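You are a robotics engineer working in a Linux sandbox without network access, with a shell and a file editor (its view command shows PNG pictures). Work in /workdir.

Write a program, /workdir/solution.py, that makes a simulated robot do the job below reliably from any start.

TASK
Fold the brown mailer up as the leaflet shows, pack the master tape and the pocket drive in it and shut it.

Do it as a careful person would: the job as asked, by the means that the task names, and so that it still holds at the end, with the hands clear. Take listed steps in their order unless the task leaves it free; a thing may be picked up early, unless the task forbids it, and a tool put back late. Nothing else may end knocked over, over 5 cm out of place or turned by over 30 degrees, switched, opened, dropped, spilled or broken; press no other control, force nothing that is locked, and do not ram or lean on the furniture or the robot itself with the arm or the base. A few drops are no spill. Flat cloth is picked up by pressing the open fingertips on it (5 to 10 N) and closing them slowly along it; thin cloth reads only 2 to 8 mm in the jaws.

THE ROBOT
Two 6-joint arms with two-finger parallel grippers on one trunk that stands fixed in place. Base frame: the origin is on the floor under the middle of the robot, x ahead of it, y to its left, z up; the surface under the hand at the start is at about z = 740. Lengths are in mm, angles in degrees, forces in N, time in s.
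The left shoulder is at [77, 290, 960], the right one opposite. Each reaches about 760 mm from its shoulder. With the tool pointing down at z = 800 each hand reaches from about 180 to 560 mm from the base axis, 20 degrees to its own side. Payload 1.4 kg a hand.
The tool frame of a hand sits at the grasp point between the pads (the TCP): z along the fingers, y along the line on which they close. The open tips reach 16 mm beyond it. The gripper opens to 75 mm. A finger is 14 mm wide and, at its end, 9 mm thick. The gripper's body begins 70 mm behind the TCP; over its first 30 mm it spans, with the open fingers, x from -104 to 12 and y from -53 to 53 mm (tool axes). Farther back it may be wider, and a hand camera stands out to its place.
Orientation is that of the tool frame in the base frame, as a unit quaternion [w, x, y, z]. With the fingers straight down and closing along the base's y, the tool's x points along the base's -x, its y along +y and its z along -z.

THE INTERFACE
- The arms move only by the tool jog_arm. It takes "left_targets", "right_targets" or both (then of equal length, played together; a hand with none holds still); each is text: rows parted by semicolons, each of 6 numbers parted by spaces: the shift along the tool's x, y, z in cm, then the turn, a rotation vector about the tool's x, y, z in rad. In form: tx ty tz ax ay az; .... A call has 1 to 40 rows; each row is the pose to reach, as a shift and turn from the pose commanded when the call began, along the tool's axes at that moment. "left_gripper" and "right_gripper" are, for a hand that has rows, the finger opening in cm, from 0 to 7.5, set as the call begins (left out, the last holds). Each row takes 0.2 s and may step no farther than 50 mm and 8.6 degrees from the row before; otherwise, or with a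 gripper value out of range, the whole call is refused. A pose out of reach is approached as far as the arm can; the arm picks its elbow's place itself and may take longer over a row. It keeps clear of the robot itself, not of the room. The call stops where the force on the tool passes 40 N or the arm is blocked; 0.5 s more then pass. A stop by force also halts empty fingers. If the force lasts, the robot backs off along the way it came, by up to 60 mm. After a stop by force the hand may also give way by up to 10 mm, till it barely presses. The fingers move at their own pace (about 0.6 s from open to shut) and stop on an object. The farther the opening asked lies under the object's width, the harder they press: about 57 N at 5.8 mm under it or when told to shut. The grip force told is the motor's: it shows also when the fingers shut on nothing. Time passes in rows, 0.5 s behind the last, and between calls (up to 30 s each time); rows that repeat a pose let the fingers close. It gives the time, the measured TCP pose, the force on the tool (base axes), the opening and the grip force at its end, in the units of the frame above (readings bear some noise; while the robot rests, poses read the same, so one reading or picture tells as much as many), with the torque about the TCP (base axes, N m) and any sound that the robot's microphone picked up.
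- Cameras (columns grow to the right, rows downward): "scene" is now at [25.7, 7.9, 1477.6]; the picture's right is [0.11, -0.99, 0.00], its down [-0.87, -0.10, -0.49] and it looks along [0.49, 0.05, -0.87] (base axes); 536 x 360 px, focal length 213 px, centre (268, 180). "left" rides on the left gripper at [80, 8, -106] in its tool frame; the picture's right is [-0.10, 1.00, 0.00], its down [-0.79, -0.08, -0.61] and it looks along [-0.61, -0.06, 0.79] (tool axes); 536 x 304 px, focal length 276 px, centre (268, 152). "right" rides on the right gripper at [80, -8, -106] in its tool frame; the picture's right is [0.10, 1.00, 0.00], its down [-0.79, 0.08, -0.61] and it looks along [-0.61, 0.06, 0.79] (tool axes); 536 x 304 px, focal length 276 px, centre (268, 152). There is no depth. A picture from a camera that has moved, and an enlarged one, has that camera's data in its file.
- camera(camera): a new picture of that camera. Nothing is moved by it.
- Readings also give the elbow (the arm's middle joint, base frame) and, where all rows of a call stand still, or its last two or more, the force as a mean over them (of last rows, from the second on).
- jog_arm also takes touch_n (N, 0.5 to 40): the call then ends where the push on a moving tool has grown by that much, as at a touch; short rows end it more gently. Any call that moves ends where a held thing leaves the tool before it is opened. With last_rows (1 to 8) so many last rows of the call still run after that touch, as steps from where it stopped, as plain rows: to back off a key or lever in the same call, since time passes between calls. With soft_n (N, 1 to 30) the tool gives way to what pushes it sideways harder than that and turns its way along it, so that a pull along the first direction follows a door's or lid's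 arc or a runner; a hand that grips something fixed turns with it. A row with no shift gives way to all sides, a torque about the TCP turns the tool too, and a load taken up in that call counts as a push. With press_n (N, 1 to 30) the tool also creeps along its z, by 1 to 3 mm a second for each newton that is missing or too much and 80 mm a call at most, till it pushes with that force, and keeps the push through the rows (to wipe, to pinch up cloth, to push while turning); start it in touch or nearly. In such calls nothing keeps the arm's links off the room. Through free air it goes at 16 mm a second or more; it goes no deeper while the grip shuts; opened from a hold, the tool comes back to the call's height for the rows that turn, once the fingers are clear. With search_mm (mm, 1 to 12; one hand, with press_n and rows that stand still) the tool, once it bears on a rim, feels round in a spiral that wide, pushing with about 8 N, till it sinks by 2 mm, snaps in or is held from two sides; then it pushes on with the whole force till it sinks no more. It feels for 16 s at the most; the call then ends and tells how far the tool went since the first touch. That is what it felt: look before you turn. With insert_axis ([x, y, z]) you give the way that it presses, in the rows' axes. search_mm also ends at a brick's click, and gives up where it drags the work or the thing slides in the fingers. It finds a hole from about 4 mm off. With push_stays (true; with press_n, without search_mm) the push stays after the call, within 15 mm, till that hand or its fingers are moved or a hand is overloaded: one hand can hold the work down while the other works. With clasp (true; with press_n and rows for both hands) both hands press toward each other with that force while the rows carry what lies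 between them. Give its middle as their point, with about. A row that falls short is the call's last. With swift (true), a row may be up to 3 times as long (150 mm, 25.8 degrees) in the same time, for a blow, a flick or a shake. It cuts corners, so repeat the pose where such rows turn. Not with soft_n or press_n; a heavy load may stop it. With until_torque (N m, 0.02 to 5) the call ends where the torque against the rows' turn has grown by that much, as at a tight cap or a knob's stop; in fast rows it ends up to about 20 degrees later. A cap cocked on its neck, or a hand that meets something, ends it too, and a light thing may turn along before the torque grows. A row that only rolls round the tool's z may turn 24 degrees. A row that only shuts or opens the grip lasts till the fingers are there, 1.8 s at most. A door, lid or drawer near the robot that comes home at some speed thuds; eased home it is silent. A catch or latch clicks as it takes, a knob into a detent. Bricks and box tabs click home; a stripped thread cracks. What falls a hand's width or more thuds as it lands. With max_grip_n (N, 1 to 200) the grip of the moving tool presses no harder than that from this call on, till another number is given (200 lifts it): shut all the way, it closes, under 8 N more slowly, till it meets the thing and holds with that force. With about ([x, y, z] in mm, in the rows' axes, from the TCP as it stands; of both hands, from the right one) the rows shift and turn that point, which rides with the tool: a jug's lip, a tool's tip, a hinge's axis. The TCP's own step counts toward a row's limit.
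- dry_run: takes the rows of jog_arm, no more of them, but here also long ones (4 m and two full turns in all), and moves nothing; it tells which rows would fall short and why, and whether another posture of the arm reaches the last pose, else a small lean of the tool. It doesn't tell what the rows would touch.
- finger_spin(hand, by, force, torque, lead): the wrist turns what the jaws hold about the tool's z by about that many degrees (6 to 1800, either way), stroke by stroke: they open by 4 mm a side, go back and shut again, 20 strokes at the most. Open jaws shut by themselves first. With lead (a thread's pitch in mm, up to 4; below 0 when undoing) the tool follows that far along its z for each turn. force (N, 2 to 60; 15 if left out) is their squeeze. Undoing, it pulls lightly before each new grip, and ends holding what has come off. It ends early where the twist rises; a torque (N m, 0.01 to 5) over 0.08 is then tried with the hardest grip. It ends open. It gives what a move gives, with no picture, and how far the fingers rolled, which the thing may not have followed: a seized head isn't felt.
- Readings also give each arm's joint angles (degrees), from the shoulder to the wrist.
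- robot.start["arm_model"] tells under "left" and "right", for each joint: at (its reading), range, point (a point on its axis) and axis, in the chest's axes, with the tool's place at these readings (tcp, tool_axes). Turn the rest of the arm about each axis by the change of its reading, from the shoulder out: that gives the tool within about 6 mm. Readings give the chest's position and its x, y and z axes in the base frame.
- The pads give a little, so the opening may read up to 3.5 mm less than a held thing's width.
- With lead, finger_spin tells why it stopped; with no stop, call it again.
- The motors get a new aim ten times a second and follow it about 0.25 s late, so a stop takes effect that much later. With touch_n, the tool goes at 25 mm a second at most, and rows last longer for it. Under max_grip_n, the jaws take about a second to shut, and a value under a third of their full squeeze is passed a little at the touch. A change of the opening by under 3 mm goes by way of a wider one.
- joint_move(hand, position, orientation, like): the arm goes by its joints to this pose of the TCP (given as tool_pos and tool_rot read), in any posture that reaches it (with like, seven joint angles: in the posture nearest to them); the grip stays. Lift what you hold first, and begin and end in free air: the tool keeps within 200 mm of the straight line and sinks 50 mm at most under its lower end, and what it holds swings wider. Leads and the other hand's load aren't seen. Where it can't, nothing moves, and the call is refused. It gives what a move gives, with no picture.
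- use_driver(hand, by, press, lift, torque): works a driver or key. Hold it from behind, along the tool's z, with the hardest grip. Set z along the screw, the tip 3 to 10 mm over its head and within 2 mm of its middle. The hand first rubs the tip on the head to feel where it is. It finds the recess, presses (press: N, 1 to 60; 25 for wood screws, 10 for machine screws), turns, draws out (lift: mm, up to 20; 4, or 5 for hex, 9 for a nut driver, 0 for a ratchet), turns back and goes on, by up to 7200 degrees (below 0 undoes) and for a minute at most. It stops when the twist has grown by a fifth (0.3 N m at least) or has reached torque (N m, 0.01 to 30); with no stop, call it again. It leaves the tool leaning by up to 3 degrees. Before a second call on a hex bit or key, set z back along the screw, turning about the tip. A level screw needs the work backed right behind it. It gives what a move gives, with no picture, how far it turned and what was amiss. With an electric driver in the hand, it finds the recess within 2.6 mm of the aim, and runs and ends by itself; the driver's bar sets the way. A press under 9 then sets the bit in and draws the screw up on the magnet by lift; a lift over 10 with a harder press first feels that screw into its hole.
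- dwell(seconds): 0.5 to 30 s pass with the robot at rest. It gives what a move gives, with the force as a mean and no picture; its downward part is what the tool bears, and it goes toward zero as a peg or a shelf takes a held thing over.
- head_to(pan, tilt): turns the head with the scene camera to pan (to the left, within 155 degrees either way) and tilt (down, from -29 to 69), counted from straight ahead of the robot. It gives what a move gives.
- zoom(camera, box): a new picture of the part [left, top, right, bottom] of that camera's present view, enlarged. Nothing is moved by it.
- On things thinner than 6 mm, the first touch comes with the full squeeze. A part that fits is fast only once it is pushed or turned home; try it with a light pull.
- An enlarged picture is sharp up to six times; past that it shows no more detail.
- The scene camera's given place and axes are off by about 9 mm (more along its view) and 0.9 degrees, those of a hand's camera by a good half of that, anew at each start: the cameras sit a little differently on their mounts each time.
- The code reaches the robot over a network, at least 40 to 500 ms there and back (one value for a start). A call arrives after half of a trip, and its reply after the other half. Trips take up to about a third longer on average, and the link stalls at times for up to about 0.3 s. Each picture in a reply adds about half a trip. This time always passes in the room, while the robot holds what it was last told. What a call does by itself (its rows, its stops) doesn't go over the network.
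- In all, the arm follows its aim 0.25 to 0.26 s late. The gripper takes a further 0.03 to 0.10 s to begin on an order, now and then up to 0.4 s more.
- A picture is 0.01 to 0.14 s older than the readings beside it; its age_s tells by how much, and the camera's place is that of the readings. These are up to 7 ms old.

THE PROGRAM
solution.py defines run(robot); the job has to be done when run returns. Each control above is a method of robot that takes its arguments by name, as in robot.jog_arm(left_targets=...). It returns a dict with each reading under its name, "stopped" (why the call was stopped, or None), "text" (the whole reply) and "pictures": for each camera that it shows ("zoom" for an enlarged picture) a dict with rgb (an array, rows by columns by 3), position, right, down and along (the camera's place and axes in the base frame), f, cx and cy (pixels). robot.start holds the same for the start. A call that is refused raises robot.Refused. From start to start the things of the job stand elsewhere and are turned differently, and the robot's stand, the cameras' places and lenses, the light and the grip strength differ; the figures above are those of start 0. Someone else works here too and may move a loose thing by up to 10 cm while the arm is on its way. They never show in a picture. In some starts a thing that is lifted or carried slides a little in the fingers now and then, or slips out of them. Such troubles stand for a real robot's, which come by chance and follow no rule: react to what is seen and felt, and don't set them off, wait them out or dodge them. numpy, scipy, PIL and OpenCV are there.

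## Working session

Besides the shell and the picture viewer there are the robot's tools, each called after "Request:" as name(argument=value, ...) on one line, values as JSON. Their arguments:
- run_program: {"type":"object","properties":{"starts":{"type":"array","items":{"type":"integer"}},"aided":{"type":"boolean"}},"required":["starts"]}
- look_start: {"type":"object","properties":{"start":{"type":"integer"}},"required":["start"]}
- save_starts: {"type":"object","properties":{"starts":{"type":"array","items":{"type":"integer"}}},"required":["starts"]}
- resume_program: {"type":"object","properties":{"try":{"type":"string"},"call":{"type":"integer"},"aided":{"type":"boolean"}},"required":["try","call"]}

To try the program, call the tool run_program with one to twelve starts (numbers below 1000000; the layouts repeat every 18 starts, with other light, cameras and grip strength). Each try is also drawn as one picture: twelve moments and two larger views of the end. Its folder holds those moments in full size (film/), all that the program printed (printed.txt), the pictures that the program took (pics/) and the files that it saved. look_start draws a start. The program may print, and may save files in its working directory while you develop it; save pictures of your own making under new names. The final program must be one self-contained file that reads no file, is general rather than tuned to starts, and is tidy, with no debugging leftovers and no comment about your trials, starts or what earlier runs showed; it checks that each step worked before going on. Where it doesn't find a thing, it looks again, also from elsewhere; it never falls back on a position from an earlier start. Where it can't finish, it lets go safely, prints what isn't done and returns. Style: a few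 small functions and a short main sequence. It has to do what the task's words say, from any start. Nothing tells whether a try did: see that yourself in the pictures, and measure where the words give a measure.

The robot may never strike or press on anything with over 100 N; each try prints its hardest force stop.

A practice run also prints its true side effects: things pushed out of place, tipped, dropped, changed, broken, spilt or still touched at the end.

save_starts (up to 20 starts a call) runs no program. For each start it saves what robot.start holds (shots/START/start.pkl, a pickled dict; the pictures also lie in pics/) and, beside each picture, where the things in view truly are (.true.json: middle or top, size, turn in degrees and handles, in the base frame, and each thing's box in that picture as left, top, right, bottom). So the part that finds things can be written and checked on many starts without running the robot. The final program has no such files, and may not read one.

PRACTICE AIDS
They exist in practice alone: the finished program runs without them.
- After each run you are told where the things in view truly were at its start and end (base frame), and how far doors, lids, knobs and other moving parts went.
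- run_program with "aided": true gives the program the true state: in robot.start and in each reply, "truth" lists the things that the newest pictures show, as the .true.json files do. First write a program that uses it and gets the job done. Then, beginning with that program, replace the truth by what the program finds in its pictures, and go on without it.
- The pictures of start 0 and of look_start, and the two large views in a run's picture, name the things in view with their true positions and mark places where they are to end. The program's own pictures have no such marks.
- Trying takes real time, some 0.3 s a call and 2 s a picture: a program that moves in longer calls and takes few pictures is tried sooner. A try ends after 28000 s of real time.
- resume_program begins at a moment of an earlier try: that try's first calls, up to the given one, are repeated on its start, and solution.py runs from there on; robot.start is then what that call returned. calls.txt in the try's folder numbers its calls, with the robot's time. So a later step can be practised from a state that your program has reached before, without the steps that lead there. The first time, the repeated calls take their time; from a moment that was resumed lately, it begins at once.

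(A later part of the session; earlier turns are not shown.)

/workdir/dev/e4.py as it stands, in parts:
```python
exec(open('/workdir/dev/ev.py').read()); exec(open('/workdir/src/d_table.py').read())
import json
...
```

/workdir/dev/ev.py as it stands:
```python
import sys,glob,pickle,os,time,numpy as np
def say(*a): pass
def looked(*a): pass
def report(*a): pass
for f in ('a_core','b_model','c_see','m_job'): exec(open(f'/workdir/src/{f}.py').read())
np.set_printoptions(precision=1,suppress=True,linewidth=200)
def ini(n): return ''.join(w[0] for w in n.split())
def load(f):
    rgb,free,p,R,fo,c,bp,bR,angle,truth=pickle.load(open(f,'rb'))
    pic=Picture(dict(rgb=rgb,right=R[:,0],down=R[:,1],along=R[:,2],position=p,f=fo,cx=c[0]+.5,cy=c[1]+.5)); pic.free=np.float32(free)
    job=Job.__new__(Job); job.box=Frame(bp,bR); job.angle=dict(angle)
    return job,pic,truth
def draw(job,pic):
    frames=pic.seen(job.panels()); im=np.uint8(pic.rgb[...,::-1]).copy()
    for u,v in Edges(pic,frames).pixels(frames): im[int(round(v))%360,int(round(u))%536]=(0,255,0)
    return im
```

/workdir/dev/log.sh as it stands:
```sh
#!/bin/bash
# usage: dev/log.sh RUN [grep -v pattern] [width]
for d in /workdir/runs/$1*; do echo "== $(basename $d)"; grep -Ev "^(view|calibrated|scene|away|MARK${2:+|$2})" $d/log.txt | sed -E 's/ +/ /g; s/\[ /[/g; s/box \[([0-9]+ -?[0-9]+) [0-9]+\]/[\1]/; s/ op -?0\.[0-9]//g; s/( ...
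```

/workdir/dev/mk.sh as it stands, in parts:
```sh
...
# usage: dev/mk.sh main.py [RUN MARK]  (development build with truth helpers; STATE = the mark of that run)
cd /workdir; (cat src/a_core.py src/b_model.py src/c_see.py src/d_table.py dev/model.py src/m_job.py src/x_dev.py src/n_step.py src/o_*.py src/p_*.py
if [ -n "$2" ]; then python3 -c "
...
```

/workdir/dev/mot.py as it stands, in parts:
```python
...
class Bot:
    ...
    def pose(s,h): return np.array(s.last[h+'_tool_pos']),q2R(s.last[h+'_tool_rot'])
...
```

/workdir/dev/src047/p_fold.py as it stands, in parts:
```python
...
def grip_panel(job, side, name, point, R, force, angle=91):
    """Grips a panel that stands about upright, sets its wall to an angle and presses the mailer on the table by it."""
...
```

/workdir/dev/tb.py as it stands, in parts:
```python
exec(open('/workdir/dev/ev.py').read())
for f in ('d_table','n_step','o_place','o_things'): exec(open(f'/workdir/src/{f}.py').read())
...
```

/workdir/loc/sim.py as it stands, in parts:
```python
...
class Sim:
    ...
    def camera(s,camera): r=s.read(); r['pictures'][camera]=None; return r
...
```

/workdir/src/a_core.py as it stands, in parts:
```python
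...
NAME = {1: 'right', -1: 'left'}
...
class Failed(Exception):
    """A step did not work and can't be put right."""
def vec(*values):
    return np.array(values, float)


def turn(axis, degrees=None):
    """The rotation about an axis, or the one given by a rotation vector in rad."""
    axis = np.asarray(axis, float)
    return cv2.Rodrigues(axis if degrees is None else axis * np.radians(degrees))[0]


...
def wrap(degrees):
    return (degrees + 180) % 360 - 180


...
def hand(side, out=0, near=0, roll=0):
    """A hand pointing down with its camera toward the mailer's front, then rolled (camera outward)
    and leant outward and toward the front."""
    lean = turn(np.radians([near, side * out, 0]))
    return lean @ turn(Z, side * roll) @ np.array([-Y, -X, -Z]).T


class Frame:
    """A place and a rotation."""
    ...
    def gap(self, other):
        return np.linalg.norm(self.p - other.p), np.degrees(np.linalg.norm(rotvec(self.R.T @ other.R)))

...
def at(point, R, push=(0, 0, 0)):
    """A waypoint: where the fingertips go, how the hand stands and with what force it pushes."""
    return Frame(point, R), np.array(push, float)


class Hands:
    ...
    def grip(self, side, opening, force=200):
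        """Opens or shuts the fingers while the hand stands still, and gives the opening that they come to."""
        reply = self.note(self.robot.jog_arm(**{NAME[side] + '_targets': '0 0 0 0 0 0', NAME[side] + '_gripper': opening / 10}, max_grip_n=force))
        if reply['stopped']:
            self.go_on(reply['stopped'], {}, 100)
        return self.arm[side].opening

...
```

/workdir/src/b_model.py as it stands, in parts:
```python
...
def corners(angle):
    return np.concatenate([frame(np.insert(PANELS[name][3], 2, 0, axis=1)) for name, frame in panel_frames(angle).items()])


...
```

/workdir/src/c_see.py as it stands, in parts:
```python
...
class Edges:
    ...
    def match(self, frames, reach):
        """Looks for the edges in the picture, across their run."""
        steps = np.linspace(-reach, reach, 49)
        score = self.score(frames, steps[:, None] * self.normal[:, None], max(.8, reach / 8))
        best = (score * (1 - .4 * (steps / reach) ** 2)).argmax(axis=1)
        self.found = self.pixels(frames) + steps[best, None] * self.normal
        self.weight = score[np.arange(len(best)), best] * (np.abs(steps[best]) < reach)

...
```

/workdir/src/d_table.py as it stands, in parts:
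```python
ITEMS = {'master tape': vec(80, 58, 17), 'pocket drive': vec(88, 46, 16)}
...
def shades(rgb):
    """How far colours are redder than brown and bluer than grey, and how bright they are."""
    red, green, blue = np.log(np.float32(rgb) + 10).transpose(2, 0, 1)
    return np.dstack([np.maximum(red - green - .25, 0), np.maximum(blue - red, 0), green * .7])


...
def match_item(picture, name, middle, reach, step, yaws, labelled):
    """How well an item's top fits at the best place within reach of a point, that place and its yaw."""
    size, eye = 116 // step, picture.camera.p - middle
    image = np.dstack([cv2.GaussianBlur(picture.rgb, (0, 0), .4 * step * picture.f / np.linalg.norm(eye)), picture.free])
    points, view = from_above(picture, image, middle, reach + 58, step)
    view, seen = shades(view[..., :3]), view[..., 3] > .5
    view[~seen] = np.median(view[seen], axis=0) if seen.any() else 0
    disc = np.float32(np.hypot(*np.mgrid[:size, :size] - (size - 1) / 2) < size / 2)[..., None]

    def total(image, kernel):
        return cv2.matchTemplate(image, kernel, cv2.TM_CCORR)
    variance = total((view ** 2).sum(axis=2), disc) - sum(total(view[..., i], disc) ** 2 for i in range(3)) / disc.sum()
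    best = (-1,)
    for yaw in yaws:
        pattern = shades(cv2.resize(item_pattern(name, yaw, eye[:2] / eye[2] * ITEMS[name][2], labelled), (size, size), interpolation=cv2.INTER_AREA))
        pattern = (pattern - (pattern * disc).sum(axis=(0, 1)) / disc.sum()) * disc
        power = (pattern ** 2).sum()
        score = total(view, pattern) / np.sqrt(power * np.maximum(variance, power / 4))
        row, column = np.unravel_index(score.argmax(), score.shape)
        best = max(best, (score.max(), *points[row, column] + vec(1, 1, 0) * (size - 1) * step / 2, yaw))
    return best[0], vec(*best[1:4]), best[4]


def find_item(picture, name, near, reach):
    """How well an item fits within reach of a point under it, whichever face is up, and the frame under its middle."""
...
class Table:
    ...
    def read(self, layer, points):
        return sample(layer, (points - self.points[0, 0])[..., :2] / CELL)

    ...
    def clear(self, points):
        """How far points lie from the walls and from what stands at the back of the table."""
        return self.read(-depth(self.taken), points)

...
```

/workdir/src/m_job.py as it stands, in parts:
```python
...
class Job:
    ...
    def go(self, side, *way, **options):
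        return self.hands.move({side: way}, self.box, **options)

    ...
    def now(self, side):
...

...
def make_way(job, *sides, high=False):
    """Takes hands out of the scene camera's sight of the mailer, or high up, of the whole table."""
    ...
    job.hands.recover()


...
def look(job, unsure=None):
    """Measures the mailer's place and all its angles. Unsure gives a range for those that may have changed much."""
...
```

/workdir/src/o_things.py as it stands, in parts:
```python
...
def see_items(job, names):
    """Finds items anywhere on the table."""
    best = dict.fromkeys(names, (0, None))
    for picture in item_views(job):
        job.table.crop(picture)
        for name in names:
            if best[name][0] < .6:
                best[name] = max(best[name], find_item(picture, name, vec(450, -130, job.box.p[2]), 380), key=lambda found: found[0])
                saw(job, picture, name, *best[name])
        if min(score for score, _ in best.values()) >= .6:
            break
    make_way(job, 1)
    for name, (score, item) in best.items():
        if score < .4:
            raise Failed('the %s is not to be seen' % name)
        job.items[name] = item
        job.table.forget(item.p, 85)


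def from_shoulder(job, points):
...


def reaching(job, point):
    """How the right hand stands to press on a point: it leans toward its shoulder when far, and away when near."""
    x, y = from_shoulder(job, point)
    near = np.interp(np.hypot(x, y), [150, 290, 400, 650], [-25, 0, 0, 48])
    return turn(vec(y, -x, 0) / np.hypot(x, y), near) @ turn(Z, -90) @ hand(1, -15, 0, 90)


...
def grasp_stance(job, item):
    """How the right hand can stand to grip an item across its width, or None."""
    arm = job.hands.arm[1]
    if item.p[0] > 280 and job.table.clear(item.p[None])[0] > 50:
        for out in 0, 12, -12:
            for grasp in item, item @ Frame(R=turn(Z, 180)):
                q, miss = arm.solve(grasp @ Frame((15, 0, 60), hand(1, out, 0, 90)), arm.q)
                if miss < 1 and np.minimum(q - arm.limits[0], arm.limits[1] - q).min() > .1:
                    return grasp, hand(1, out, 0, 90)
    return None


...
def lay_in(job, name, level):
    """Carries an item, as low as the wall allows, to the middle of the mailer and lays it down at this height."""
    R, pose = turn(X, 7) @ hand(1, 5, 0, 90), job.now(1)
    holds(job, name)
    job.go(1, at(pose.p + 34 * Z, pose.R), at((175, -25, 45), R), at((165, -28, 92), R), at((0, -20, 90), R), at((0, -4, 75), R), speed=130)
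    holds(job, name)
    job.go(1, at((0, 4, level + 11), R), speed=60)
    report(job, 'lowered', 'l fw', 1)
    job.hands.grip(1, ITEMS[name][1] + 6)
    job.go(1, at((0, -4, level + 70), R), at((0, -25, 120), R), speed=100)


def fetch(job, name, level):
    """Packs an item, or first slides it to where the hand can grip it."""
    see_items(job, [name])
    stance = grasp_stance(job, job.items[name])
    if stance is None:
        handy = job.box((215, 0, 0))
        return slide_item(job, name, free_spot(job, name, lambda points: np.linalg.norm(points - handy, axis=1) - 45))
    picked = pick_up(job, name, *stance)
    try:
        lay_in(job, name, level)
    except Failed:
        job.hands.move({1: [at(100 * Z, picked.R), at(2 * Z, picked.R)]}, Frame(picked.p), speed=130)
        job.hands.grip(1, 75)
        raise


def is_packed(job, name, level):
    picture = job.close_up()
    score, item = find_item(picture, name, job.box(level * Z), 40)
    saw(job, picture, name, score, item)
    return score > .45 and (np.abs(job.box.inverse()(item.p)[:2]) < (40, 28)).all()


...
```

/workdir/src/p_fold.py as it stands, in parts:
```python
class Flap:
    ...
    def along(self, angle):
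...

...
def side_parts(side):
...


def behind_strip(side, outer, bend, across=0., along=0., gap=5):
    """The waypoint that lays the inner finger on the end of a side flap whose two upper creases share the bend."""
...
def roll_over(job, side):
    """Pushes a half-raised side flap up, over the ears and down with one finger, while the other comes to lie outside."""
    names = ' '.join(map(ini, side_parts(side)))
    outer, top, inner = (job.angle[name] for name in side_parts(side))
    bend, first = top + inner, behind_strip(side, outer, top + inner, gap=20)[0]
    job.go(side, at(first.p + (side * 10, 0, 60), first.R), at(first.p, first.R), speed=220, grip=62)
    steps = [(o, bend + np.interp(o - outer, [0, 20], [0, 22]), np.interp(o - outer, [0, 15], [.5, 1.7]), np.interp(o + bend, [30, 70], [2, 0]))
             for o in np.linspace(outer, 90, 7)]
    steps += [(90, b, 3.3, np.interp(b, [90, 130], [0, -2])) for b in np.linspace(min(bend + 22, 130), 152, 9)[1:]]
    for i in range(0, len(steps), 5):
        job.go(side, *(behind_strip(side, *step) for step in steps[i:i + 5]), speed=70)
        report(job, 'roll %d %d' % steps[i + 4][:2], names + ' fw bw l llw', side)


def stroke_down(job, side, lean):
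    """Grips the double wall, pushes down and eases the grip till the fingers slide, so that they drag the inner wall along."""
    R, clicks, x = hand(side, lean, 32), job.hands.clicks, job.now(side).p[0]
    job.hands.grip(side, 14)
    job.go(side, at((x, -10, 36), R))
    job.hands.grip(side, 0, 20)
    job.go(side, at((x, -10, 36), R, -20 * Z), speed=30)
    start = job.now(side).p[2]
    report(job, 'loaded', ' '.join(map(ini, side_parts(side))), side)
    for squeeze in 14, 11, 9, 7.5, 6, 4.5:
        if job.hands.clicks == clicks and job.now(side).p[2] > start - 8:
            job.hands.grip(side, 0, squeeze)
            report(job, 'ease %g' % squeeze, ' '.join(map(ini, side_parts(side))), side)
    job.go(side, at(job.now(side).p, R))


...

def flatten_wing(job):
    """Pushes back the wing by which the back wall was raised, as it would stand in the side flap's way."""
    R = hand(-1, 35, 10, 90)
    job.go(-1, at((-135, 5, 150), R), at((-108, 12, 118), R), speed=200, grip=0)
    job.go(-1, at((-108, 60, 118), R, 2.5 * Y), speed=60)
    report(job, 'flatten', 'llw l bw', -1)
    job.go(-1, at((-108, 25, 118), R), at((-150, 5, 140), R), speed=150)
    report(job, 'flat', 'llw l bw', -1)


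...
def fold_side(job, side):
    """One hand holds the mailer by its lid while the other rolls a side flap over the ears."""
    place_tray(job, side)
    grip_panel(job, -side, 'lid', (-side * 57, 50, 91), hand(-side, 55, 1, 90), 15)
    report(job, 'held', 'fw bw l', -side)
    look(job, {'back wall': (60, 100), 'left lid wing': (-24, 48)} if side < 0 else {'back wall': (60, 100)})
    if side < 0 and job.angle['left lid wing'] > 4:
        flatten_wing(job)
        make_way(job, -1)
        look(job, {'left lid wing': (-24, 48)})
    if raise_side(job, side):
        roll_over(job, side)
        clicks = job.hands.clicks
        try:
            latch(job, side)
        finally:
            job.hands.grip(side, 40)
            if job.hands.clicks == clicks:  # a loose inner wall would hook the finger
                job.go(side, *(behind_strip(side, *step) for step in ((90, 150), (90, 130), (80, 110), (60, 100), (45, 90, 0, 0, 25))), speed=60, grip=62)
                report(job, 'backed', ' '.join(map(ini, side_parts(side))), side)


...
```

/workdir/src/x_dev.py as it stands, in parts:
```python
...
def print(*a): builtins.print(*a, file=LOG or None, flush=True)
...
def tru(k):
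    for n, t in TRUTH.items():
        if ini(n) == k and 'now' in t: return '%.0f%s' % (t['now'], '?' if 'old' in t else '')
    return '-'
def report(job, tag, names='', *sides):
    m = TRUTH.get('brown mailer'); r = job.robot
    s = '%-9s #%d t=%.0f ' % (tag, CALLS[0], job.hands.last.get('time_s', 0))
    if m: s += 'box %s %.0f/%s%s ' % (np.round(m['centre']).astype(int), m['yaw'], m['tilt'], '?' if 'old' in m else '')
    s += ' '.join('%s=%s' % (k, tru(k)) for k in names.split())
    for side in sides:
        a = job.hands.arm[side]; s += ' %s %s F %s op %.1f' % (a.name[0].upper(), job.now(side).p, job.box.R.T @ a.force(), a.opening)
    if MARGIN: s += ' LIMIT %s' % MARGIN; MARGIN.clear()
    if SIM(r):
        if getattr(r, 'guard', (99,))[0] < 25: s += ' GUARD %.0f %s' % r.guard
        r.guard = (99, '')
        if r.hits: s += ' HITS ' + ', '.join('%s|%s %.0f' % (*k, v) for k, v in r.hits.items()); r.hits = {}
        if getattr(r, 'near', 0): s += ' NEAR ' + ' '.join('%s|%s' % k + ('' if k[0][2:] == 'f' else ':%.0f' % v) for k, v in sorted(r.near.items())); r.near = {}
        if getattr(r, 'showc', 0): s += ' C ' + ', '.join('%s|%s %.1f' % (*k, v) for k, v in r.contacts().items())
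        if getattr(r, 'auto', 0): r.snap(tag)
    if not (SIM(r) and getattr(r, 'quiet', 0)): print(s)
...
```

```bash
cd /workdir; python3 - <<'EOF'
import re
p='src/d_table.py'; s=open(p).read()
s=s.replace('''    """How far colours are redder than brown and bluer than grey, and how bright they are."""
    red, green, blue = np.log(np.float32(rgb) + 10).transpose(2, 0, 1)
    return np.dstack([np.maximum(red - green - .25, 0), np.maximum(blue - red, 0), green * .7])''','''    """How far colours are redder than any brown, like the tape, and bluer than grey, like the drive, and how bright they are."""
    red, green, blue = np.log(np.float32(rgb) + 10).transpose(2, 0, 1)
    return np.dstack([np.maximum(red - 2 * green + blue - .05, 0), np.maximum(blue - red, 0), green * .7])''')
s=s.replace('''    best = (-1,)
    for yaw in yaws:
        pattern''','''    coloured = np.clip(total(np.float32(view[..., list(ITEMS).index(name)] > .1), disc) * step ** 2 / 400, .2, 1)
    best = (-1,)
    for yaw in yaws:
        pattern''')
s=s.replace("score = total(view, pattern) / np.sqrt","score = coloured * total(view, pattern) / np.sqrt")
open(p,'w').write(s)
EOF
cat > /tmp/pk3.py <<'EOF'
exec(open('/workdir/dev/ev.py').read())
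for f in ('d_table',): exec(open(f'/workdir/src/{f}.py').read())
import re
seen=set()
for d in sorted(glob.glob('runs/049_*')+glob.glob('runs/048_*')):
    for line in open(d+'/log.txt'):
        m=re.match(r'saw +#(\d+) (\w+ \w+) ([\d.]+) \[(.*?)\] (-?\d+)(.*)',line)
        if not m or (d,m[2],m[3],m[5]) in seen: continue
        seen.add((d,m[2],m[3],m[5]))
        job,pic,truth=load(f'{d}/item{int(m[1]):03d}.pkl'); p=vec(*[float(x) for x in m[4].split()]); name=m[2]
        inbox=p[2]>job.box.p[2]+1.5
        handcam=pic.camera.p[2]<1300
        sc,item=find_item(pic,name,p if inbox or handcam else vec(450,-130,p[2]),40 if inbox else 200 if handcam else 380)
        t=truth.get(name); e=np.linalg.norm(item.p[:2]-t['centre'][:2]) if t else -1
        print(d[5:],m[1],name[:6],'in' if inbox else 'hand' if handcam else 'scene',m[3],'-> %.2f err %.0f yaw %.0f'%(sc,e,wrap(2*(item.yaw-t['yaw']))/2 if t else 0),'was',re.sub(' +',' ',m[6])[:22])
EOF
python3 /tmp/pk3.py > /tmp/pk3.txt; wc -l /tmp/pk3.txt; sort -k7,7n /tmp/pk3.txt | awk '$9>12 || $7<0.66'
```

```text
102 /tmp/pk3.txt
049_start3 321 pocket in 0.11 -> 0.02 err 318 yaw -73 was  err [-117.3 296. ] -7
048_start4 40 master hand 0.43 -> 0.03 err 556 yaw -85 was  err [499.5 158.5] -83
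048_start4 55 master hand 0.42 -> 0.03 err 556 yaw -85 was  err [499.5 158.5] -83
049_start0 342 pocket in 0.15 -> 0.03 err 308 yaw 60 was  err [-99.1 291.1] 60 
049_start1 334 pocket in 0.13 -> 0.03 err 328 yaw -86 was  err [ 18.6 328.5] -86
049_start8 333 pocket in 0.13 -> 0.03 err 347 yaw -24 was  err [-25.9 345.6] -24
049_start0 326 master in 0.39 -> 0.05 err 359 yaw -23 was  err [ 27.6 362.7] -24
049_start15 391 master in 0.44 -> 0.05 err 272 yaw 88 was  err [-175.7 185.3] 4 
049_start3 320 master in 0.46 -> 0.05 err 311 yaw 9 was  err [-250.3 174. ] 10
048_start1 42 master hand 0.39 -> 0.07 err 538 yaw 74 was  err [436.5 331.5] -82
049_start1 333 master in 0.55 -> 0.09 err 296 yaw -53 was  err [149.6 256.5] -54
049_start8 332 master in 0.59 -> 0.09 err 472 yaw 14 was  err [-112.9 453.6] 14
048_start1 36 master scene 0.06 -> 0.39 err 5 yaw 1 was  err [591.5 -74.5] -45
048_start1 36 master scene 0.37 -> 0.39 err 5 yaw 1 was  err [410.5 260.5] -82
049_start1 36 master scene 0.29 -> 0.46 err 5 yaw 1 was  err [411.5 261.5] -82
048_start4 51 master scene 0.41 -> 0.57 err 6 yaw -3 was  err [475.5 293.5] 70 
049_start0 357 pocket in 0.57 -> 0.58 err 3 yaw 0 was  err [-0.5 2.3] 2 tilt
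048_start4 36 master scene 0.42 -> 0.60 err 7 yaw -1 was  err [475.5 293.5] 70 
049_start1 38 master hand 0.60 -> 0.61 err 6 yaw -2 was  err [-5.5 -4.5] -0 ti
048_start9 57 pocket scene 0.78 -> 0.78 err 14 yaw -2 was  err [-13.5 3.5] -2 ti
048_start9 36 master scene 0.78 -> 0.79 err 16 yaw 0 was  err [-16.5 3.5] 0 til
048_start9 57 master scene 0.81 -> 0.82 err 17 yaw 0 was  err [-16.5 4.5] 0 til
```

```bash
cd /workdir; dev/log.sh 049_start16 'ease|loaded|stroke' 210 | tail -42
```

```text
flat #409 t=794 [386 30] -92/3 llw=-3 l=6 bw=88 L [-149 5 141] F [0 0 -0]
look #411 fit 0.96 box [389 25 740] -92 err [3 -4 ] -0 tilt 3 fw=94(91) bw=89(88) rfe=97(90) rbe=85(89) row=88(90) rwt=89(80) riw=90(99) lfe=90(90?) lbe=82(82) low=34(34?) lwt=45(40?) liw=36(42?)
roll 71 102 #413 t=804 [385 29] -92/0 low=62 lwt=58 liw=56 fw=91? bw=88? l=6 llw=-3 L [-99 -15 59] F [0 1 -2] op 62.0
roll 90 121 #414 t=806 [385 29] -92/0 low=82 lwt=46 liw=69 fw=91? bw=88? l=-2 llw=-3 L [-72 -12 52] F [0 6 -12] op 62.1
roll 90 152 #415 t=808 [385 29] -92/0 low=84 lwt=32 liw=83 fw=91 bw=88? l=-2 llw=-3 L [-71 -12 51] F [-1 11 -20] op 62.4
deep #417 t=810 [385 29] -92/0 low=87 lwt=26 liw=90 fw=91 bw=88? L [-64 -10 53] F [-2 1 -1] op 47.3
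jam #418 t=816 [386 29] -92/0 low=91 lwt=-13 liw=130 fw=91 bw=88? L [-66 -9 53] F [-2 1 -0] op 32.2
shut #419 t=817 [384 28] -91/1 low=91 lwt=-11 liw=130 fw=91 bw=88? L [-64 -11 55] F [-1 2 -1] op 31.4
shut #431 t=833 [385 27] -91/0 low=90 lwt=60 liw=120 fw=91? bw=88? L [-76 -7 39] F [1 0 -1] op 8.3
shut #443 t=848 [386 28] -92/0 low=90 lwt=57 liw=121 fw=91? bw=88? L [-76 -7 37] F [1 -0 -1 ] op 9.2
shut #455 t=862 [385 27] -91/0 low=90 lwt=60 liw=120 fw=91? bw=88? L [-76 -7 37] F [0 -0 -0] op 8.3
shut #462 t=871 [385 28] -92/0 low=90 lwt=58 liw=121 fw=91 bw=88? L [-77 -12 24] F [0 -0 -0] op 8.0
shut #470 t=881 [384 30] -93/0 low=90 lwt=59 liw=120 fw=91 bw=88? L [-79 -15 23 ] F [1 -0 0 ] op 8.7
shut #477 t=891 [382 29] -92/0 low=90 lwt=60 liw=120 fw=91 bw=88? L [-78 -17 24] F [-0 1 -0] op 8.5
shut #484 t=901 [382 30] -92/0 low=90 lwt=59 liw=120 fw=91 bw=88? L [-79 -17 25] F [1 0 -0] op 8.2
shut #492 t=912 [383 33] -94/0 low=90 lwt=56 liw=123 fw=91 bw=88? L [-83 -15 26] F [1 -0 -0] op 9.0
backed #499 t=925 [380 31] -92/3 low=49 lwt=20 liw=78 L [-151 -8 84] F [-0 -0 1] op 62.3
look #505 fit 0.96 box [382 26 740] -91 err [2 -3] -0 tilt 0 fw=90(91?) bw=90(90?) rfe=96(90) rbe=85(90?) row=88(90) rwt=89(80) riw=90(99?) lfe=90(89) lbe=84(87) low=47(49) lwt=47(20) liw=50(78)
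held #510 t=945 [380 31] -91/0 fw=91 bw=90 l=1 R [60 52 93] F [-0 -1 -15 ] op 2.3
look #511 fit 0.96 box [382 26 740] -91 err [2 -4] -0 tilt 0 fw=91(91) bw=90(90) rfe=97(90) rbe=85(90) row=88(90) rwt=89(80) riw=90(99) lfe=90(89?) lbe=88(87) low=46(49?) lwt=48(20?) liw=52(78?)
roll 75 121 #513 t=952 [380 31] -91/0 low=62 lwt=28 liw=90 fw=91? bw=90? l=1 llw=-3 L [-105 -10 59] F [5 9 -16] op 61.9
roll 90 132 #514 t=954 [380 31] -91/0 low=65 lwt=27 liw=92 fw=91? bw=90? l=0 llw=-3 L [-101 -12 60] F [5 15 -29] op 61.5
STOPPED stopped in row 5 (left hand): the force on the tool passed its limit at 43 N (the readings are from after the stop); the commanded pose is now the measured one
FAILED a move was stopped #515 t=956 [381 30] -91/0 R [58 52 93] F [-0 0 -0] op 2 L [-103 -10 67] F [0 -0 -0] op 64.3
look #523 fit 0.96 box [383 24 740] -91 err [2 -4] -0 tilt 0 fw=90(91?) bw=91(90?) rfe=97(90) rbe=85(90?) row=89(90?) rwt=89(80) riw=90(99?) lfe=95(96) lbe=88(87) low=47(52) lwt=51(20) liw=51(78)
held #528 t=978 [381 29] -91/0 fw=91 bw=90 l=1 R [58 51 93] F [0 -1 -14] op 2.2
look #529 fit 0.96 box [383 24 740] -91 err [2 -4] -0 tilt 0 fw=90(91) bw=91(90) rfe=97(90) rbe=85(90) row=89(90) rwt=89(80) riw=90(99) lfe=96(96?) lbe=88(87) low=48(52?) lwt=50(20?) liw=51(78?)
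roll 75 122 #531 t=985 [381 29] -91/0 low=62 lwt=29 liw=90 fw=91? bw=90? l=1 llw=-3 L [-106 -11 59] F [5 9 -18] op 61.5
roll 90 133 #532 t=987 [381 29] -91/0 low=65 lwt=28 liw=91 fw=91? bw=90? l=1 llw=-3 L [-103 -13 60] F [5 15 -29] op 61.2
roll 90 152 #533 t=989 [381 29] -91/0 low=66 lwt=26 liw=92 fw=91? bw=90? l=0 llw=-3 L [-103 -12 62] F [2 18 -34] op 61.2
STOPPED stopped in row 2 (left hand): the force on the tool passed its limit at 45 N (the readings are from after the stop); the commanded pose is now the measured one
backed #536 t=995 [389 26] -91/0 low=48 lwt=20 liw=78 L [-147 -11 75] F [-4 -6 11] op 61.9
FAILED a move was stopped #536 t=995 [389 26] -91/0 R [60 57 93] F [-0 -0 -0] op 2 L [-147 -11 75] F [-4 -6 11] op 61.9
look #544 fit 0.96 box [391 21 740] -91 err [2 -3] -0 tilt 0 fw=90(91?) bw=91(91?) rfe=97(90) rbe=85(90?) row=88(90) rwt=89(80) riw=90(99?) lfe=96(96) lbe=87(87) low=45(48) lwt=48(20) liw=50(78)
held #549 t=1016 [387 26] -92/1 fw=91 bw=91 l=0 R [56 48 92] F [0 -0 -14] op 2.3
look #550 fit 0.95 box [389 21 740] -92 err [2 -4] -0 tilt 1 fw=91(91) bw=91(91) rfe=97(90) rbe=85(90) row=89(90) rwt=89(80) riw=90(99) lfe=96(96?) lbe=87(87) low=44(48?) lwt=48(20?) liw=52(78?)
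roll 74 122 #552 t=1023 [387 26] -92/0 low=60 lwt=29 liw=90 fw=91? bw=91? l=0 llw=-3 L [-110 -12 59] F [5 9 -17] op 61.8
roll 90 133 #553 t=1025 [387 26] -92/0 low=61 lwt=28 liw=91 fw=91? bw=91? l=0 llw=-3 L [-108 -13 61] F [5 15 -30 ] op 61.4
STOPPED stopped in row 5 (left hand): the force on the tool passed its limit at 40 N (the readings are from after the stop); the commanded pose is now the measured one
FAILED a move was stopped #554 t=1027 [389 26] -92/0 R [56 52 92] F [-0 0 -0] op 2 L [-110 -11 69 ] F [0 0 -0] op 62.2
look #562 fit 0.97 box [389 20 740] -91 err [2 -4] -0 tilt 0 fw=90(91?) bw=90(91?) rfe=97(90) rbe=85(90?) row=88(90) rwt=89(80) riw=90(99?) lfe=96(96) lbe=88(87) low=48(52) lwt=49(20) liw=51(78)
GAVE UP Failed could not fold the left wall
```

```bash
cd /workdir; dev/log.sh 049_start16 'ease|loaded|stroke' 230 | tail -72 | head -31; for s in 0 1 3 8 15 16; do echo -n "$s: "; grep -E '^(held|flatten|flat )' runs/049_start$s/log.txt | head -4 | sed -E 's/ +/ /g' | cut -d' ' -f1,9-13 | tr '\n' ';'; echo; done
```

```text
shut #263 t=577 [391 24] -90/0 row=90 rwt=70 riw=108 fw=86 bw=91 R [80 -11 26 ] F [0 -0 0] op 9.2
 TEXT#267 heard: click
shut #268 t=584 [391 24] -90/0 row=90 rwt=81 riw=100 fw=86 bw=91 R [80 -13 30] F [0 -0 1 ] op 9.8
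look #275 fit 0.97 box [391 19 740] -90 err [2 -4] 0 tilt 0 fw=85(86?) bw=91(91?) rfe=97(90) rbe=85(90?) row=88(90) rwt=89(80) riw=90(99?) lfe=96(95) lbe=88(87) llw=6(7)
held #280 t=605 [391 24] -91/0 fw=86 bw=91 l=-0 R [60 52 94] F [-0 -0 -15] op 2.4
look #281 fit 0.96 box [393 20 740] -91 err [2 -4 ] 0 tilt 0 fw=85(86) bw=92(91) rfe=97(90) rbe=85(90) row=89(90) rwt=90(80) riw=90(99) lfe=96(95?) lbe=88(87)
touch #284 t=613 [391 24] -91/0 low=1 L [-216 -24 -2] F [5 0 -3] R [60 51 94 ] F [-0 -0 -15] op 2.4
lift #285 t=616 [390 23] -90/0 low=1? L [-162 -26 97 ] F [2 0 0] R [60 51 93] F [-0 -0 -15] op 2.4
look #288 fit 0.96 box [393 19 740] -90 err [2 -4] 0 tilt 0 fw=85(86) bw=92(91) rfe=97(90) rbe=85(90) row=88(90) rwt=90(80) riw=90(99) lfe=96(95?) lbe=88(87) low=13(13?)
roll 64 22 #290 t=628 [389 22] -89/0 low=59 lwt=12 liw=10 fw=86? bw=91 l=0 llw=7 L [-166 -12 91] F [3 -0 0] op 61.5
roll 90 71 #291 t=630 [388 9] -90/0 low=59 lwt=93 liw=10 fw=86? bw=91? l=9 llw=10 L [-89 -11 65] F [2 -1 0] op 61.9
roll 90 152 #292 t=632 [388 9] -90/0 low=82 lwt=83 liw=24 fw=86? bw=91? l=-2 llw=10 L [-63 -14 56 ] F [-1 13 -22] op 61.9
deep #294 t=634 [391 11] -91/0 low=80 lwt=76 liw=33 fw=88? bw=91? L [-60 -9 60] F [-2 2 -2] op 46.0
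shut #295 t=636 [391 11] -92/0 low=84 lwt=89 liw=21 fw=88? bw=91? L [-70 -3 67 ] F [0 3 -6]
shut #307 t=650 [392 12] -92/0 low=70 lwt=83 liw=26 fw=88? bw=91? L [-68 0 67] F [0 0 -3]
shut #319 t=664 [393 12] -92/0 low=71 lwt=82 liw=27 fw=88? bw=91? L [-66 3 67] F [1 1 -4 ]
shut #331 t=679 [393 13] -92/0 low=70 lwt=78 liw=32 fw=88? bw=91? L [-59 6 67] F [0 0 -3]
shut #339 t=689 [394 13] -92/0 low=75 lwt=81 liw=30 fw=88? bw=91? L [-59 7 66] F [0 0 -2]
shut #347 t=699 [394 13] -92/0 low=74 lwt=81 liw=30 fw=88? bw=91? L [-58 8 66 ] F [1 0 -2]
shut #355 t=709 [394 13] -92/0 low=74 lwt=77 liw=35 fw=88? bw=91? L [-56 10 65] F [0 -0 -2]
 TEXT#361 left hand out of reach, approached as far as the arm can: row 2 (row 2: the arm would meet the robot's body; short by 9 mm and 2 degrees)
shut #363 t=719 [395 14] -93/0 low=72 lwt=71 liw=34 fw=88? bw=91? L [-52 14 71] F [1 1 -5]
shut #371 t=729 [395 14] -93/0 low=76 lwt=72 liw=34 fw=91 bw=91? L [-43 14 69 ] F [1 2 -5]
backed #380 t=744 [396 16] -94/0 low=32 lwt=40 liw=42 L [-147 -4 88] F [-1 -1 0] op 62.0
look #388 fit 0.97 box [398 11 740] -93 err [2 -4 ] -0 tilt 0 fw=90(91?) bw=89(88?) rfe=97(90) rbe=85(89?) row=88(90) rwt=89(80) riw=90(99) lfe=91(90) lbe=82(82) low=33(34) lwt=43(40) liw=40(42)
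carried #394 t=767 [384 28] -91/0 L [-27 -50 34] F [-0 -0 0] op 2.5
look #400 fit 0.96 box [386 23 740] -90 err [2 -4] 0 tilt 0 fw=90(91?) bw=89(88?) rfe=97(90) rbe=85(89?) row=89(90) rwt=89(80) riw=90(99?) lfe=90(90) lbe=82(82) llw=7(9) low=34(34) lwt=44(40) liw=38(42)
held #405 t=786 [384 29] -91/0 fw=91 bw=88 l=2 R [59 54 93] F [-0 -0 -15] op 2.4
look #406 fit 0.97 box [386 24 740] -91 err [2 -4] -0 tilt 0 fw=90(91) bw=89(88) rfe=97(90) rbe=85(89) row=89(90) rwt=89(80) riw=90(99) lfe=90(90?) lbe=81(82) llw=8(9) low=33(34?) lwt=45(40?) liw=37(42?)
flatten #408 t=793 [386 30] -92/3 llw=-24 l=5 bw=88 L [-107 62 122 ] F [0 2 -1]
flat #409 t=794 [386 30] -92/3 llw=-3 l=6 bw=88 L [-149 5 141] F [0 0 -0]
0: held fw=85 bw=92 l=-2 L [-55.2;held fw=85 bw=91 l=1 R [57.7;flatten llw=-29 l=2 bw=91 L [-104.8;flat llw=-4 l=2 bw=91 L [-150.1;
1: held fw=86 bw=92 l=-2 L [-55.9;held fw=85 bw=91 l=-0 R [58.5;flatten llw=-27 l=2 bw=91 L [-105.8;flat llw=-4 l=2 bw=91 L [-149.9;
3: held fw=86 bw=93 l=-2 L [-54.4;held fw=86 bw=91 l=2 R [58.7;flatten llw=-25 l=5 bw=91 L [-106.4;flat llw=-3 l=6 bw=91 L [-149.8;
8: held fw=85 bw=88 l=2 L [-54.3;held fw=84 bw=90 l=1 R [58.1;flatten llw=-26 l=2 bw=90 L [-105.6;flat llw=-3 l=2 bw=90 L [-149.2;
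15: held fw=85 bw=90 l=0 L [-61.;held fw=90 bw=89 l=2 R [57.6;flatten llw=-28 l=3 bw=89 L [-106.4;flat llw=-3 l=3 bw=89 L [-151.2;
16: held fw=86 bw=92 l=-2 L [-50.9;held fw=86 bw=91 l=-0 R [60.;held fw=91 bw=88 l=2 R [59.1;flatten llw=-24 l=5 bw=88 L [-107.4;
```

```bash
cd /workdir; cat > /tmp/lag.py <<'EOF'
exec(open('/workdir/dev/ev.py').read())
for f in ('n_step','p_fold'): exec(open(f'/workdir/src/{f}.py').read())
import re
for d in sorted(glob.glob('runs/049_*')+glob.glob('runs/047_*')):
    o=''
    for line in open(d+'/log.txt'):
        m=re.match(r'roll (\d+) (\d+) .* ([LR]) \[(.*?)\] F \[(.*?)\]',line)
        if m:
            side=1 if m[3]=='R' else -1; p=vec(*m[4].split()); F=vec(*m[5].split())
            a=behind_strip(side,int(m[1]),int(m[2]))[0].p; e=(p-a)*(side,1,1)
            o+=' %s%s/%s: %d,%d,%d F%d |'%(m[3],m[1],m[2],*e,np.linalg.norm(F))
    print(d[5:],o[:420])
EOF
python3 /tmp/lag.py
```

```text
047_start102  R64/23: -6,3,2 F0 | R90/71: 1,0,-1 F3 | R90/152: 4,-1,0 F3 |
047_start12  R64/22: -6,1,0 F0 | R90/71: 0,-3,-2 F2 | R90/152: 4,-1,-2 F3 | L63/23: -6,1,1 F1 | L90/71: 2,-3,-1 F4 | L90/152: 3,-1,0 F5 |
047_start30  R62/28: -7,4,2 F0 | R90/74: 2,0,0 F3 | R90/152: 3,-1,-1 F3 | L63/23: -6,1,1 F0 | L90/71: 2,-3,-2 F4 | L90/152: 3,-3,-2 F3 |
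047_start48  R63/22: -7,1,2 F1 | R90/71: 2,-1,-1 F3 | R90/152: 4,-2,-1 F3 | L64/22: -6,3,1 F0 | L90/70: 1,0,-1 F3 | L90/152: 2,-3,-1 F3 |
047_start66  R63/22: -7,3,1 F0 | R90/71: 2,0,0 F4 | R90/152: 3,-1,-1 F3 | L62/29: -4,3,2 F0 | L90/75: 3,0,0 F5 | L90/152: 3,-3,-1 F3 |
047_start84  R63/23: -8,1,2 F0 | R90/71: 2,-2,-3 F2 | R90/152: 3,-2,-2 F3 | L64/23: -5,2,0 F0 | L90/71: 2,-2,-1 F4 | L90/152: 3,-4,-2 F3 |
049_start0  R64/22: -6,0,1 F0 | R90/71: 3,-4,-3 F3 | R90/152: 5,-1,-3 F2 | L64/22: -8,3,2 F0 | L90/71: 0,0,-1 F2 | L90/152: 1,-1,0 F4 |
049_start1  R64/22: -7,4,1 F1 | R90/71: 1,0,-1 F3 | R90/152: 2,-1,-2 F2 | L64/22: -7,2,2 F0 | L90/71: 2,-1,0 F4 | L90/152: 3,-3,-2 F3 |
049_start15  R64/25: -6,2,1 F0 | R90/72: 1,-2,-2 F3 | R90/152: 5,-2,-2 F3 | L63/26: -6,5,4 F0 | L90/73: 3,1,-1 F2 | L90/152: 4,-1,-2 F2 |
049_start16  R63/22: -6,2,1 F0 | R90/71: 2,0,-1 F3 | R90/152: 5,0,-2 F2 | L64/22: 10,1,-2 F3 | L90/71: 11,-3,-9 F2 | L90/152: -24,-3,26 F26 | L71/102: 4,-6,-5 F2 | L90/121: -2,-2,8 F13 | L90/152: -16,-1,21 F24 | L75/121: 15,-1,8 F19 | L90/132: 22,-1,22 F33 | L75/122: 17,-2,8 F21 | L90/133: 23,-3,22 F33 | L90/152: 15,-1,32 F39 | L74/122: 19,-3,8 F21 | L90/133: 29,-3,23 F34 |
049_start3  R63/23: -6,1,-1 F1 | R90/71: 2,-2,-3 F2 | R90/152: 4,-2,-3 F2 | L65/22: -5,3,2 F1 | L90/70: 0,0,0 F3 | L90/152: 1,-2,0 F4 |
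049_start8  R62/30: -7,3,3 F1 | R90/76: 2,0,0 F3 | R90/152: 5,-1,-2 F2 | L60/47: -2,4,1 F0 | L90/86: 4,2,-2 F2 | L90/152: 3,-1,-1 F3 |
```

```bash
cd /workdir; python3 - <<'EOF'
def sub(p, *pairs):
    s=open(p).read()
    for a,b in pairs:
        assert s.count(a)==1,(p,a,s.count(a))
        s=s.replace(a,b)
    open(p,'w').write(s)
sub('src/o_things.py',
("        if score < .4:\n","        if score < .3:\n"),
("""        if min(score for score, _ in best.values()) >= .6:""","""        if min(score for score, _ in best.values()) >= .55:"""),
("if best[name][0] < .6:","if best[name][0] < .55:"),
('''def reaching(job, point):
    """How the right hand stands to press on a point: it leans toward its shoulder when far, and away when near."""
    x, y = from_shoulder(job, point)
    near = np.interp(np.hypot(x, y), [150, 290, 400, 650], [-25, 0, 0, 48])
    return turn(vec(y, -x, 0) / np.hypot(x, y), near) @ turn(Z, -90) @ hand(1, -15, 0, 90)
''','''def from_walls(job, point):
    """How far a point of the table lies from all card that stands up."""
    card = job.box(corners(job.angle))
    return np.linalg.norm((card - point)[card[:, 2] > point[2] + 30, :2], axis=1).min(initial=1000)


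def reaching(job, point):
    """How the right hand stands to press on a point: it leans toward its shoulder when far, away from it when near, and away from upright card."""
    x, y = from_shoulder(job, point)
    near = np.interp(np.hypot(x, y), [150, 290, 400, 650], [-25, 0, 0, 48])
    out = np.interp(from_walls(job, point), [110, 190], [28, -15])
    return turn(vec(y, -x, 0) / np.hypot(x, y), near) @ turn(Z, -90) @ hand(1, out, 0, 90)
'''),
('''    if item.p[0] > 280 and job.table.clear(item.p[None])[0] > 50:
        for out in 0, 12, -12:
            for grasp in item, item @ Frame(R=turn(Z, 180)):
''','''    if item.p[0] > 280 and job.table.clear(item.p[None])[0] > 50 and from_walls(job, item.p) > 135:
        for grasp in sorted((item, item @ Frame(R=turn(Z, 180))), key=lambda grasp: grasp.gap(job.box)[1]):
            for out in 0, 12, -12:
'''),
('''    job.go(1, at(pose.p + 34 * Z, pose.R), at((175, -25, 45), R), at((165, -28, 92), R), at((0, -20, 90), R), at((0, -4, 75), R), speed=130)
''','''    way = [at((x, pose.p[1], 40), pose.R) for x in (pose.p[0], max(pose.p[0], 270))] + [at((270, -25, 42), R), at((175, -25, 45), R)]
    job.go(1, *way, at((165, -28, 92), R), at((0, -20, 90), R), at((0, -4, 75), R), speed=130)
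'''),
("handy = job.box((215, 0, 0))","handy = job.box((290, -5, 0))"),
("return score > .45 and","return score > .35 and"),
)
s=open('src/p_fold.py').read()
a=s.index('def stroke_down'); b=s.index('def flatten_wing')
s=s[:a]+'''def rock(job, side, squeeze, lean):
    """Grips the double wall and leans inward. The fingers roll on it, and the inner one draws the inner wall down."""
    R, clicks, x = hand(side, 0, 32), job.hands.clicks, job.now(side).p[0]
    job.hands.grip(side, 14)
    job.go(side, at((x, -10, 25), R))
    job.hands.grip(side, 0, squeeze)
    point = job.now(side).p
    for angle in np.linspace(0, lean, 4):
        if job.hands.clicks == clicks:
            job.go(side, *[at(point, turn(Y, -side * angle) @ R, (side * angle * squeeze / 80, 0, -12))] * 2, speed=30)
            report(job, 'rock %g %.0f' % (squeeze, angle), ' '.join(map(ini, side_parts(side))), side)
    job.go(side, at(job.now(side).p, job.now(side).R))
    job.hands.grip(side, 16)
    job.go(side, at(point, R))


def stroke(job, side, squeeze, lean):
    """Grips the double wall lightly and pushes down, so that the fingers slide and drag the inner wall along."""
    R, clicks, x = hand(side, lean, 32), job.hands.clicks, job.now(side).p[0]
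    job.hands.grip(side, 14)
    job.go(side, at((x, -10, 39), R))
    job.hands.grip(side, 0, squeeze)
    for force in 14, 19, 24:
        if job.hands.clicks == clicks and job.now(side).p[2] > 25:
            job.go(side, at((x, -10, 32), R, -force * Z), speed=30)
            report(job, 'stroke', ' '.join(map(ini, side_parts(side))), side)
    job.go(side, at(job.now(side).p, R))


def latch(job, side):
    """Squeezes the double wall shut, and works the inner wall down till its tab clicks into the slot."""
    names = ' '.join(map(ini, side_parts(side))) + ' fw bw'
    R, clicks = hand(side, 0, 32), job.hands.clicks
    job.go(side, *[at((side * 84, -10, 26), R, -6 * Z)] * 2, grip=46)
    job.go(side, at((side * 79, -10, job.now(side).p[2]), R))
    report(job, 'deep', names, side)
    for way, squeeze, lean in [(rock, 20, 13), (rock, 12, 15), (rock, 30, 15), (stroke, 6, 0), (stroke, 7, 2), (stroke, 6, -2), (stroke, 8.5, 1), (stroke, 5, 4)] * 2:
        if job.hands.clicks == clicks and job.hands.grip(side, 0) > 11:
            report(job, 'jam', names, side)
            job.go(side, at(job.now(side).p, R, 4 * Z), at(job.now(side).p, R))
        report(job, 'shut', names, side)
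        if job.hands.clicks > clicks:
            break
        way(job, side, squeeze, lean)


'''+s[b:]
open('src/p_fold.py','w').write(s)
sub('src/p_fold.py',
('''        report(job, 'roll %d %d' % steps[i + 4][:2], names + ' fw bw l llw', side)
''','''        report(job, 'roll %d %d' % steps[i + 4][:2], names + ' fw bw l llw', side)
        if side * (job.now(side).p - behind_strip(side, *steps[i + 4])[0].p)[0] > 8.5 or np.linalg.norm(job.hands.arm[side].force()) > 10:
            job.go(side, *(behind_strip(side, *step[:2]) for step in steps[i + 3::-2]), at(first.p, first.R), speed=70)
            raise Failed('the %s wall is caught' % NAME[side])
'''),
('''    grip_panel(job, -side, 'lid', (-side * 57, 50, 91), hand(-side, 55, 1, 90), 15)
    report(job, 'held', 'fw bw l', -side)
    look(job, {'back wall': (60, 100), 'left lid wing': (-24, 48)} if side < 0 else {'back wall': (60, 100)})
    if side < 0 and job.angle['left lid wing'] > 4:
        flatten_wing(job)
        make_way(job, -1)
        look(job, {'left lid wing': (-24, 48)})
''','''    grip_panel(job, -side, 'lid', (-side * 57, 52 - side, 91), turn(X, -2) @ hand(-side, 55, 0, 90), 15)
    report(job, 'held', 'fw bw l', -side)
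    if side < 0:
        flatten_wing(job)
        make_way(job, -1)
    look(job, {'back wall': (60, 100)})
'''),
('''    report(job, 'flat', 'llw l bw', -1)
''','''    job.angle['left lid wing'] = -3
    report(job, 'flat', 'llw l bw', -1)
'''))
sub('src/x_dev.py',
("return '%.0f%s' % (t['now'], '?' if 'old' in t else '')","return ('%.1f%s' if k.endswith('wt') else '%.0f%s') % (t['now'], '?' if 'old' in t else '')"),
("s += ' %s %s F %s op %.1f' % (a.name[0].upper(), job.now(side).p, job.box.R.T @ a.force(), a.opening)",
 "s += ' %s %s F %s op %.1f' % (a.name[0].upper(), job.now(side).p, job.box.R.T @ a.force(), a.opening)\n        if tag.startswith(('rock', 'stroke')): s += ' g %s lean %.1f' % (job.hands.last.get(a.name + '_grasp_force'), np.degrees(np.arcsin(job.now(side).R[2, 1])))"))
EOF
ls loc/*.py; cat loc/t2.py; tail -n 20 loc/a[0-9]*.py | head -120
```

```text
loc/a1.py
loc/a2.py
loc/a3.py
loc/a4.py
loc/a5.py
loc/a6.py
loc/a7.py
loc/a8.py
loc/a9.py
loc/c1.py
loc/c2.py
loc/c3.py
loc/c4.py
loc/clear.py
loc/g1.py
loc/g2.py
loc/g3.py
loc/g4.py
loc/guard.py
loc/h.py
loc/mk_ears.py
loc/sim.py
loc/t0.py
loc/t1.py
loc/t2.py
exec(open('/workdir/loc/h.py').read())
import os
s=Sim(box=eval(os.environ.get("B","(365,12,-48)")),items=((430,-350,0),(540,-350,0)),mu_t=.42); s.auto=1; s.views=eval(os.environ.get("V","[(70,25,(0,30,80),520)]"))
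exec(open(sys.argv[1]).read())
try: run(s)
finally: s.sheet()
==> loc/a1.py <==
def run(s):
    job=resume(s,'ears'); s.auto=0; s.preset(row=45,rwt=25,riw=20,low=45,lwt=25,liw=20,fw=(146,86),llw=34); look(job)
    L=globals()['latch']; n=[0]
    def fake(job,side):
        n[0]+=1
        if n[0]==1:
            R=hand(side,0,32); job.go(side, *[at((side * 84, -10, 26), R, -6 * Z)] * 2, grip=46); job.hands.grip(side,15); job.go(side, at((side * 80, -10, 40), R)); return False
        return L(job,side)
    globals()['latch']=fake
    for side in (1,):
        parts = side_parts(side)
        attempt(job, lambda job: fold_side(job, side), dict.fromkeys(parts[:2], (2, 90)), lambda: sum(job.angle[n] for n in parts) > 245, 3)

==> loc/a2.py <==
def run(s):
    job=resume(s,'ears'); s.auto=0; s.preset(row=45,rwt=25,riw=20,low=45,lwt=25,liw=20,fw=(146,86),llw=34); look(job)
    w=s.wait; n=[0]
    def wait(t):
        w(t); c=s.contacts(.02)
        if c and n[0]<3:
            n[0]+=1; p,R=s.true_tool('left'); T=job.box.inverse()@Frame(p,R)@Frame(TIP*Z); print(c,T.p,T.R.T.round(2).tolist(), panel_frames(job.angle)['left lid wing']([(-124,157,0),(-124,187,0)])); s.snap()
    s.wait=wait
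    try: grip_lid(job,-1)
    except Failed: pass

==> loc/a3.py <==
def run(s):
    job=resume(s,'tuck'); s.auto=1; look(job)
    def clear(): lift_off(job,1,-1); make_way(job,1,-1); report(job,'away','bw l tf llw rlw'); s.quiet=1; look(job); s.quiet=0
    for side in NAME: fold_wing(job,side); clear()
    mark(job,'wings')
    shut_lid(job)

==> loc/a4.py <==
def main(job):
    make_way(job, *NAME, high=True); report(job, 'high', '', 1, -1)
    for view in HAND_VIEWS:
        job.hands.move({1: [view]}, Frame((380, 0, job.box.p[2]), turn(Z, -90)), speed=220, grip=75); report(job, 'view', '', 1)
    make_way(job, *NAME); report(job, 'low', '', 1, -1)
    print(blank_place(job).p, tray_place(job).p, tray_place(job, 1).p, tray_place(job, -1).p)
    clear_space(job)
    place_blank(job)
    attempt(job, 'raise the front wall', raise_front, lambda: job.angle['front wall'] > 74, {'front wall': (0, 100)}, 7)
    attempt(job, 'raise the back wall', raise_back, lambda: job.angle['back wall'] > 66, {'back wall': (0, 100), 'left lid wing': (0, 50)})
    place_tray(job)

==> loc/a5.py <==
def main(job):
    job.angle.update({n: TRUTH[n]['now'] for n in job.angle if n in TRUTH})
    look(job)
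    attempt(job, 'shut the lid', shut_lid, lambda: job.angle['lid'] > 84, {'lid': (0, 96)}, 1)

==> loc/a6.py <==
src=open('/workdir/dev/src047/a_core.py').read(); import textwrap
exec(textwrap.dedent(src[src.index('    def solve(self'):src.index('    def loaded(self')])); Arm.solve=solve
Hands.check=lambda self,arm,q,miss: miss>5 and print('miss',arm.name,miss,np.degrees(q))
def main(job):
    make_way(job, *NAME)
    drag(job)

==> loc/a7.py <==
def main(job):
    job.robot.preset(fw=145, bw=145); look(job)
    make_way(job, *NAME, high=True); report(job, 'high', '', 1, -1)
    for view in HAND_VIEWS:
        job.hands.move({1: [view]}, Frame((380, 0, job.box.p[2]), turn(Z, -90)), speed=220, grip=0); report(job, 'view', '', 1)
    make_way(job, *NAME); report(job, 'low', '', 1, -1)
    place_tray(job)

==> loc/a8.py <==
def main(job):
    print(blank_place(job).p, tray_place(job).p, tray_place(job, 1).p, tray_place(job, -1).p)
    make_way(job, *NAME)
    place_blank(job)

==> loc/a9.py <==
def main(job):
    make_way(job, *NAME)
    attempt(job, 'raise the front wall', raise_front, lambda: job.angle['front wall'] > 74, {'front wall': (0, 100)}, 7)
    attempt(job, 'raise the back wall', raise_back, lambda: job.angle['back wall'] > 62, {'back wall': (0, 100), 'left lid wing': (0, 50)})
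    place_tray(job)
```

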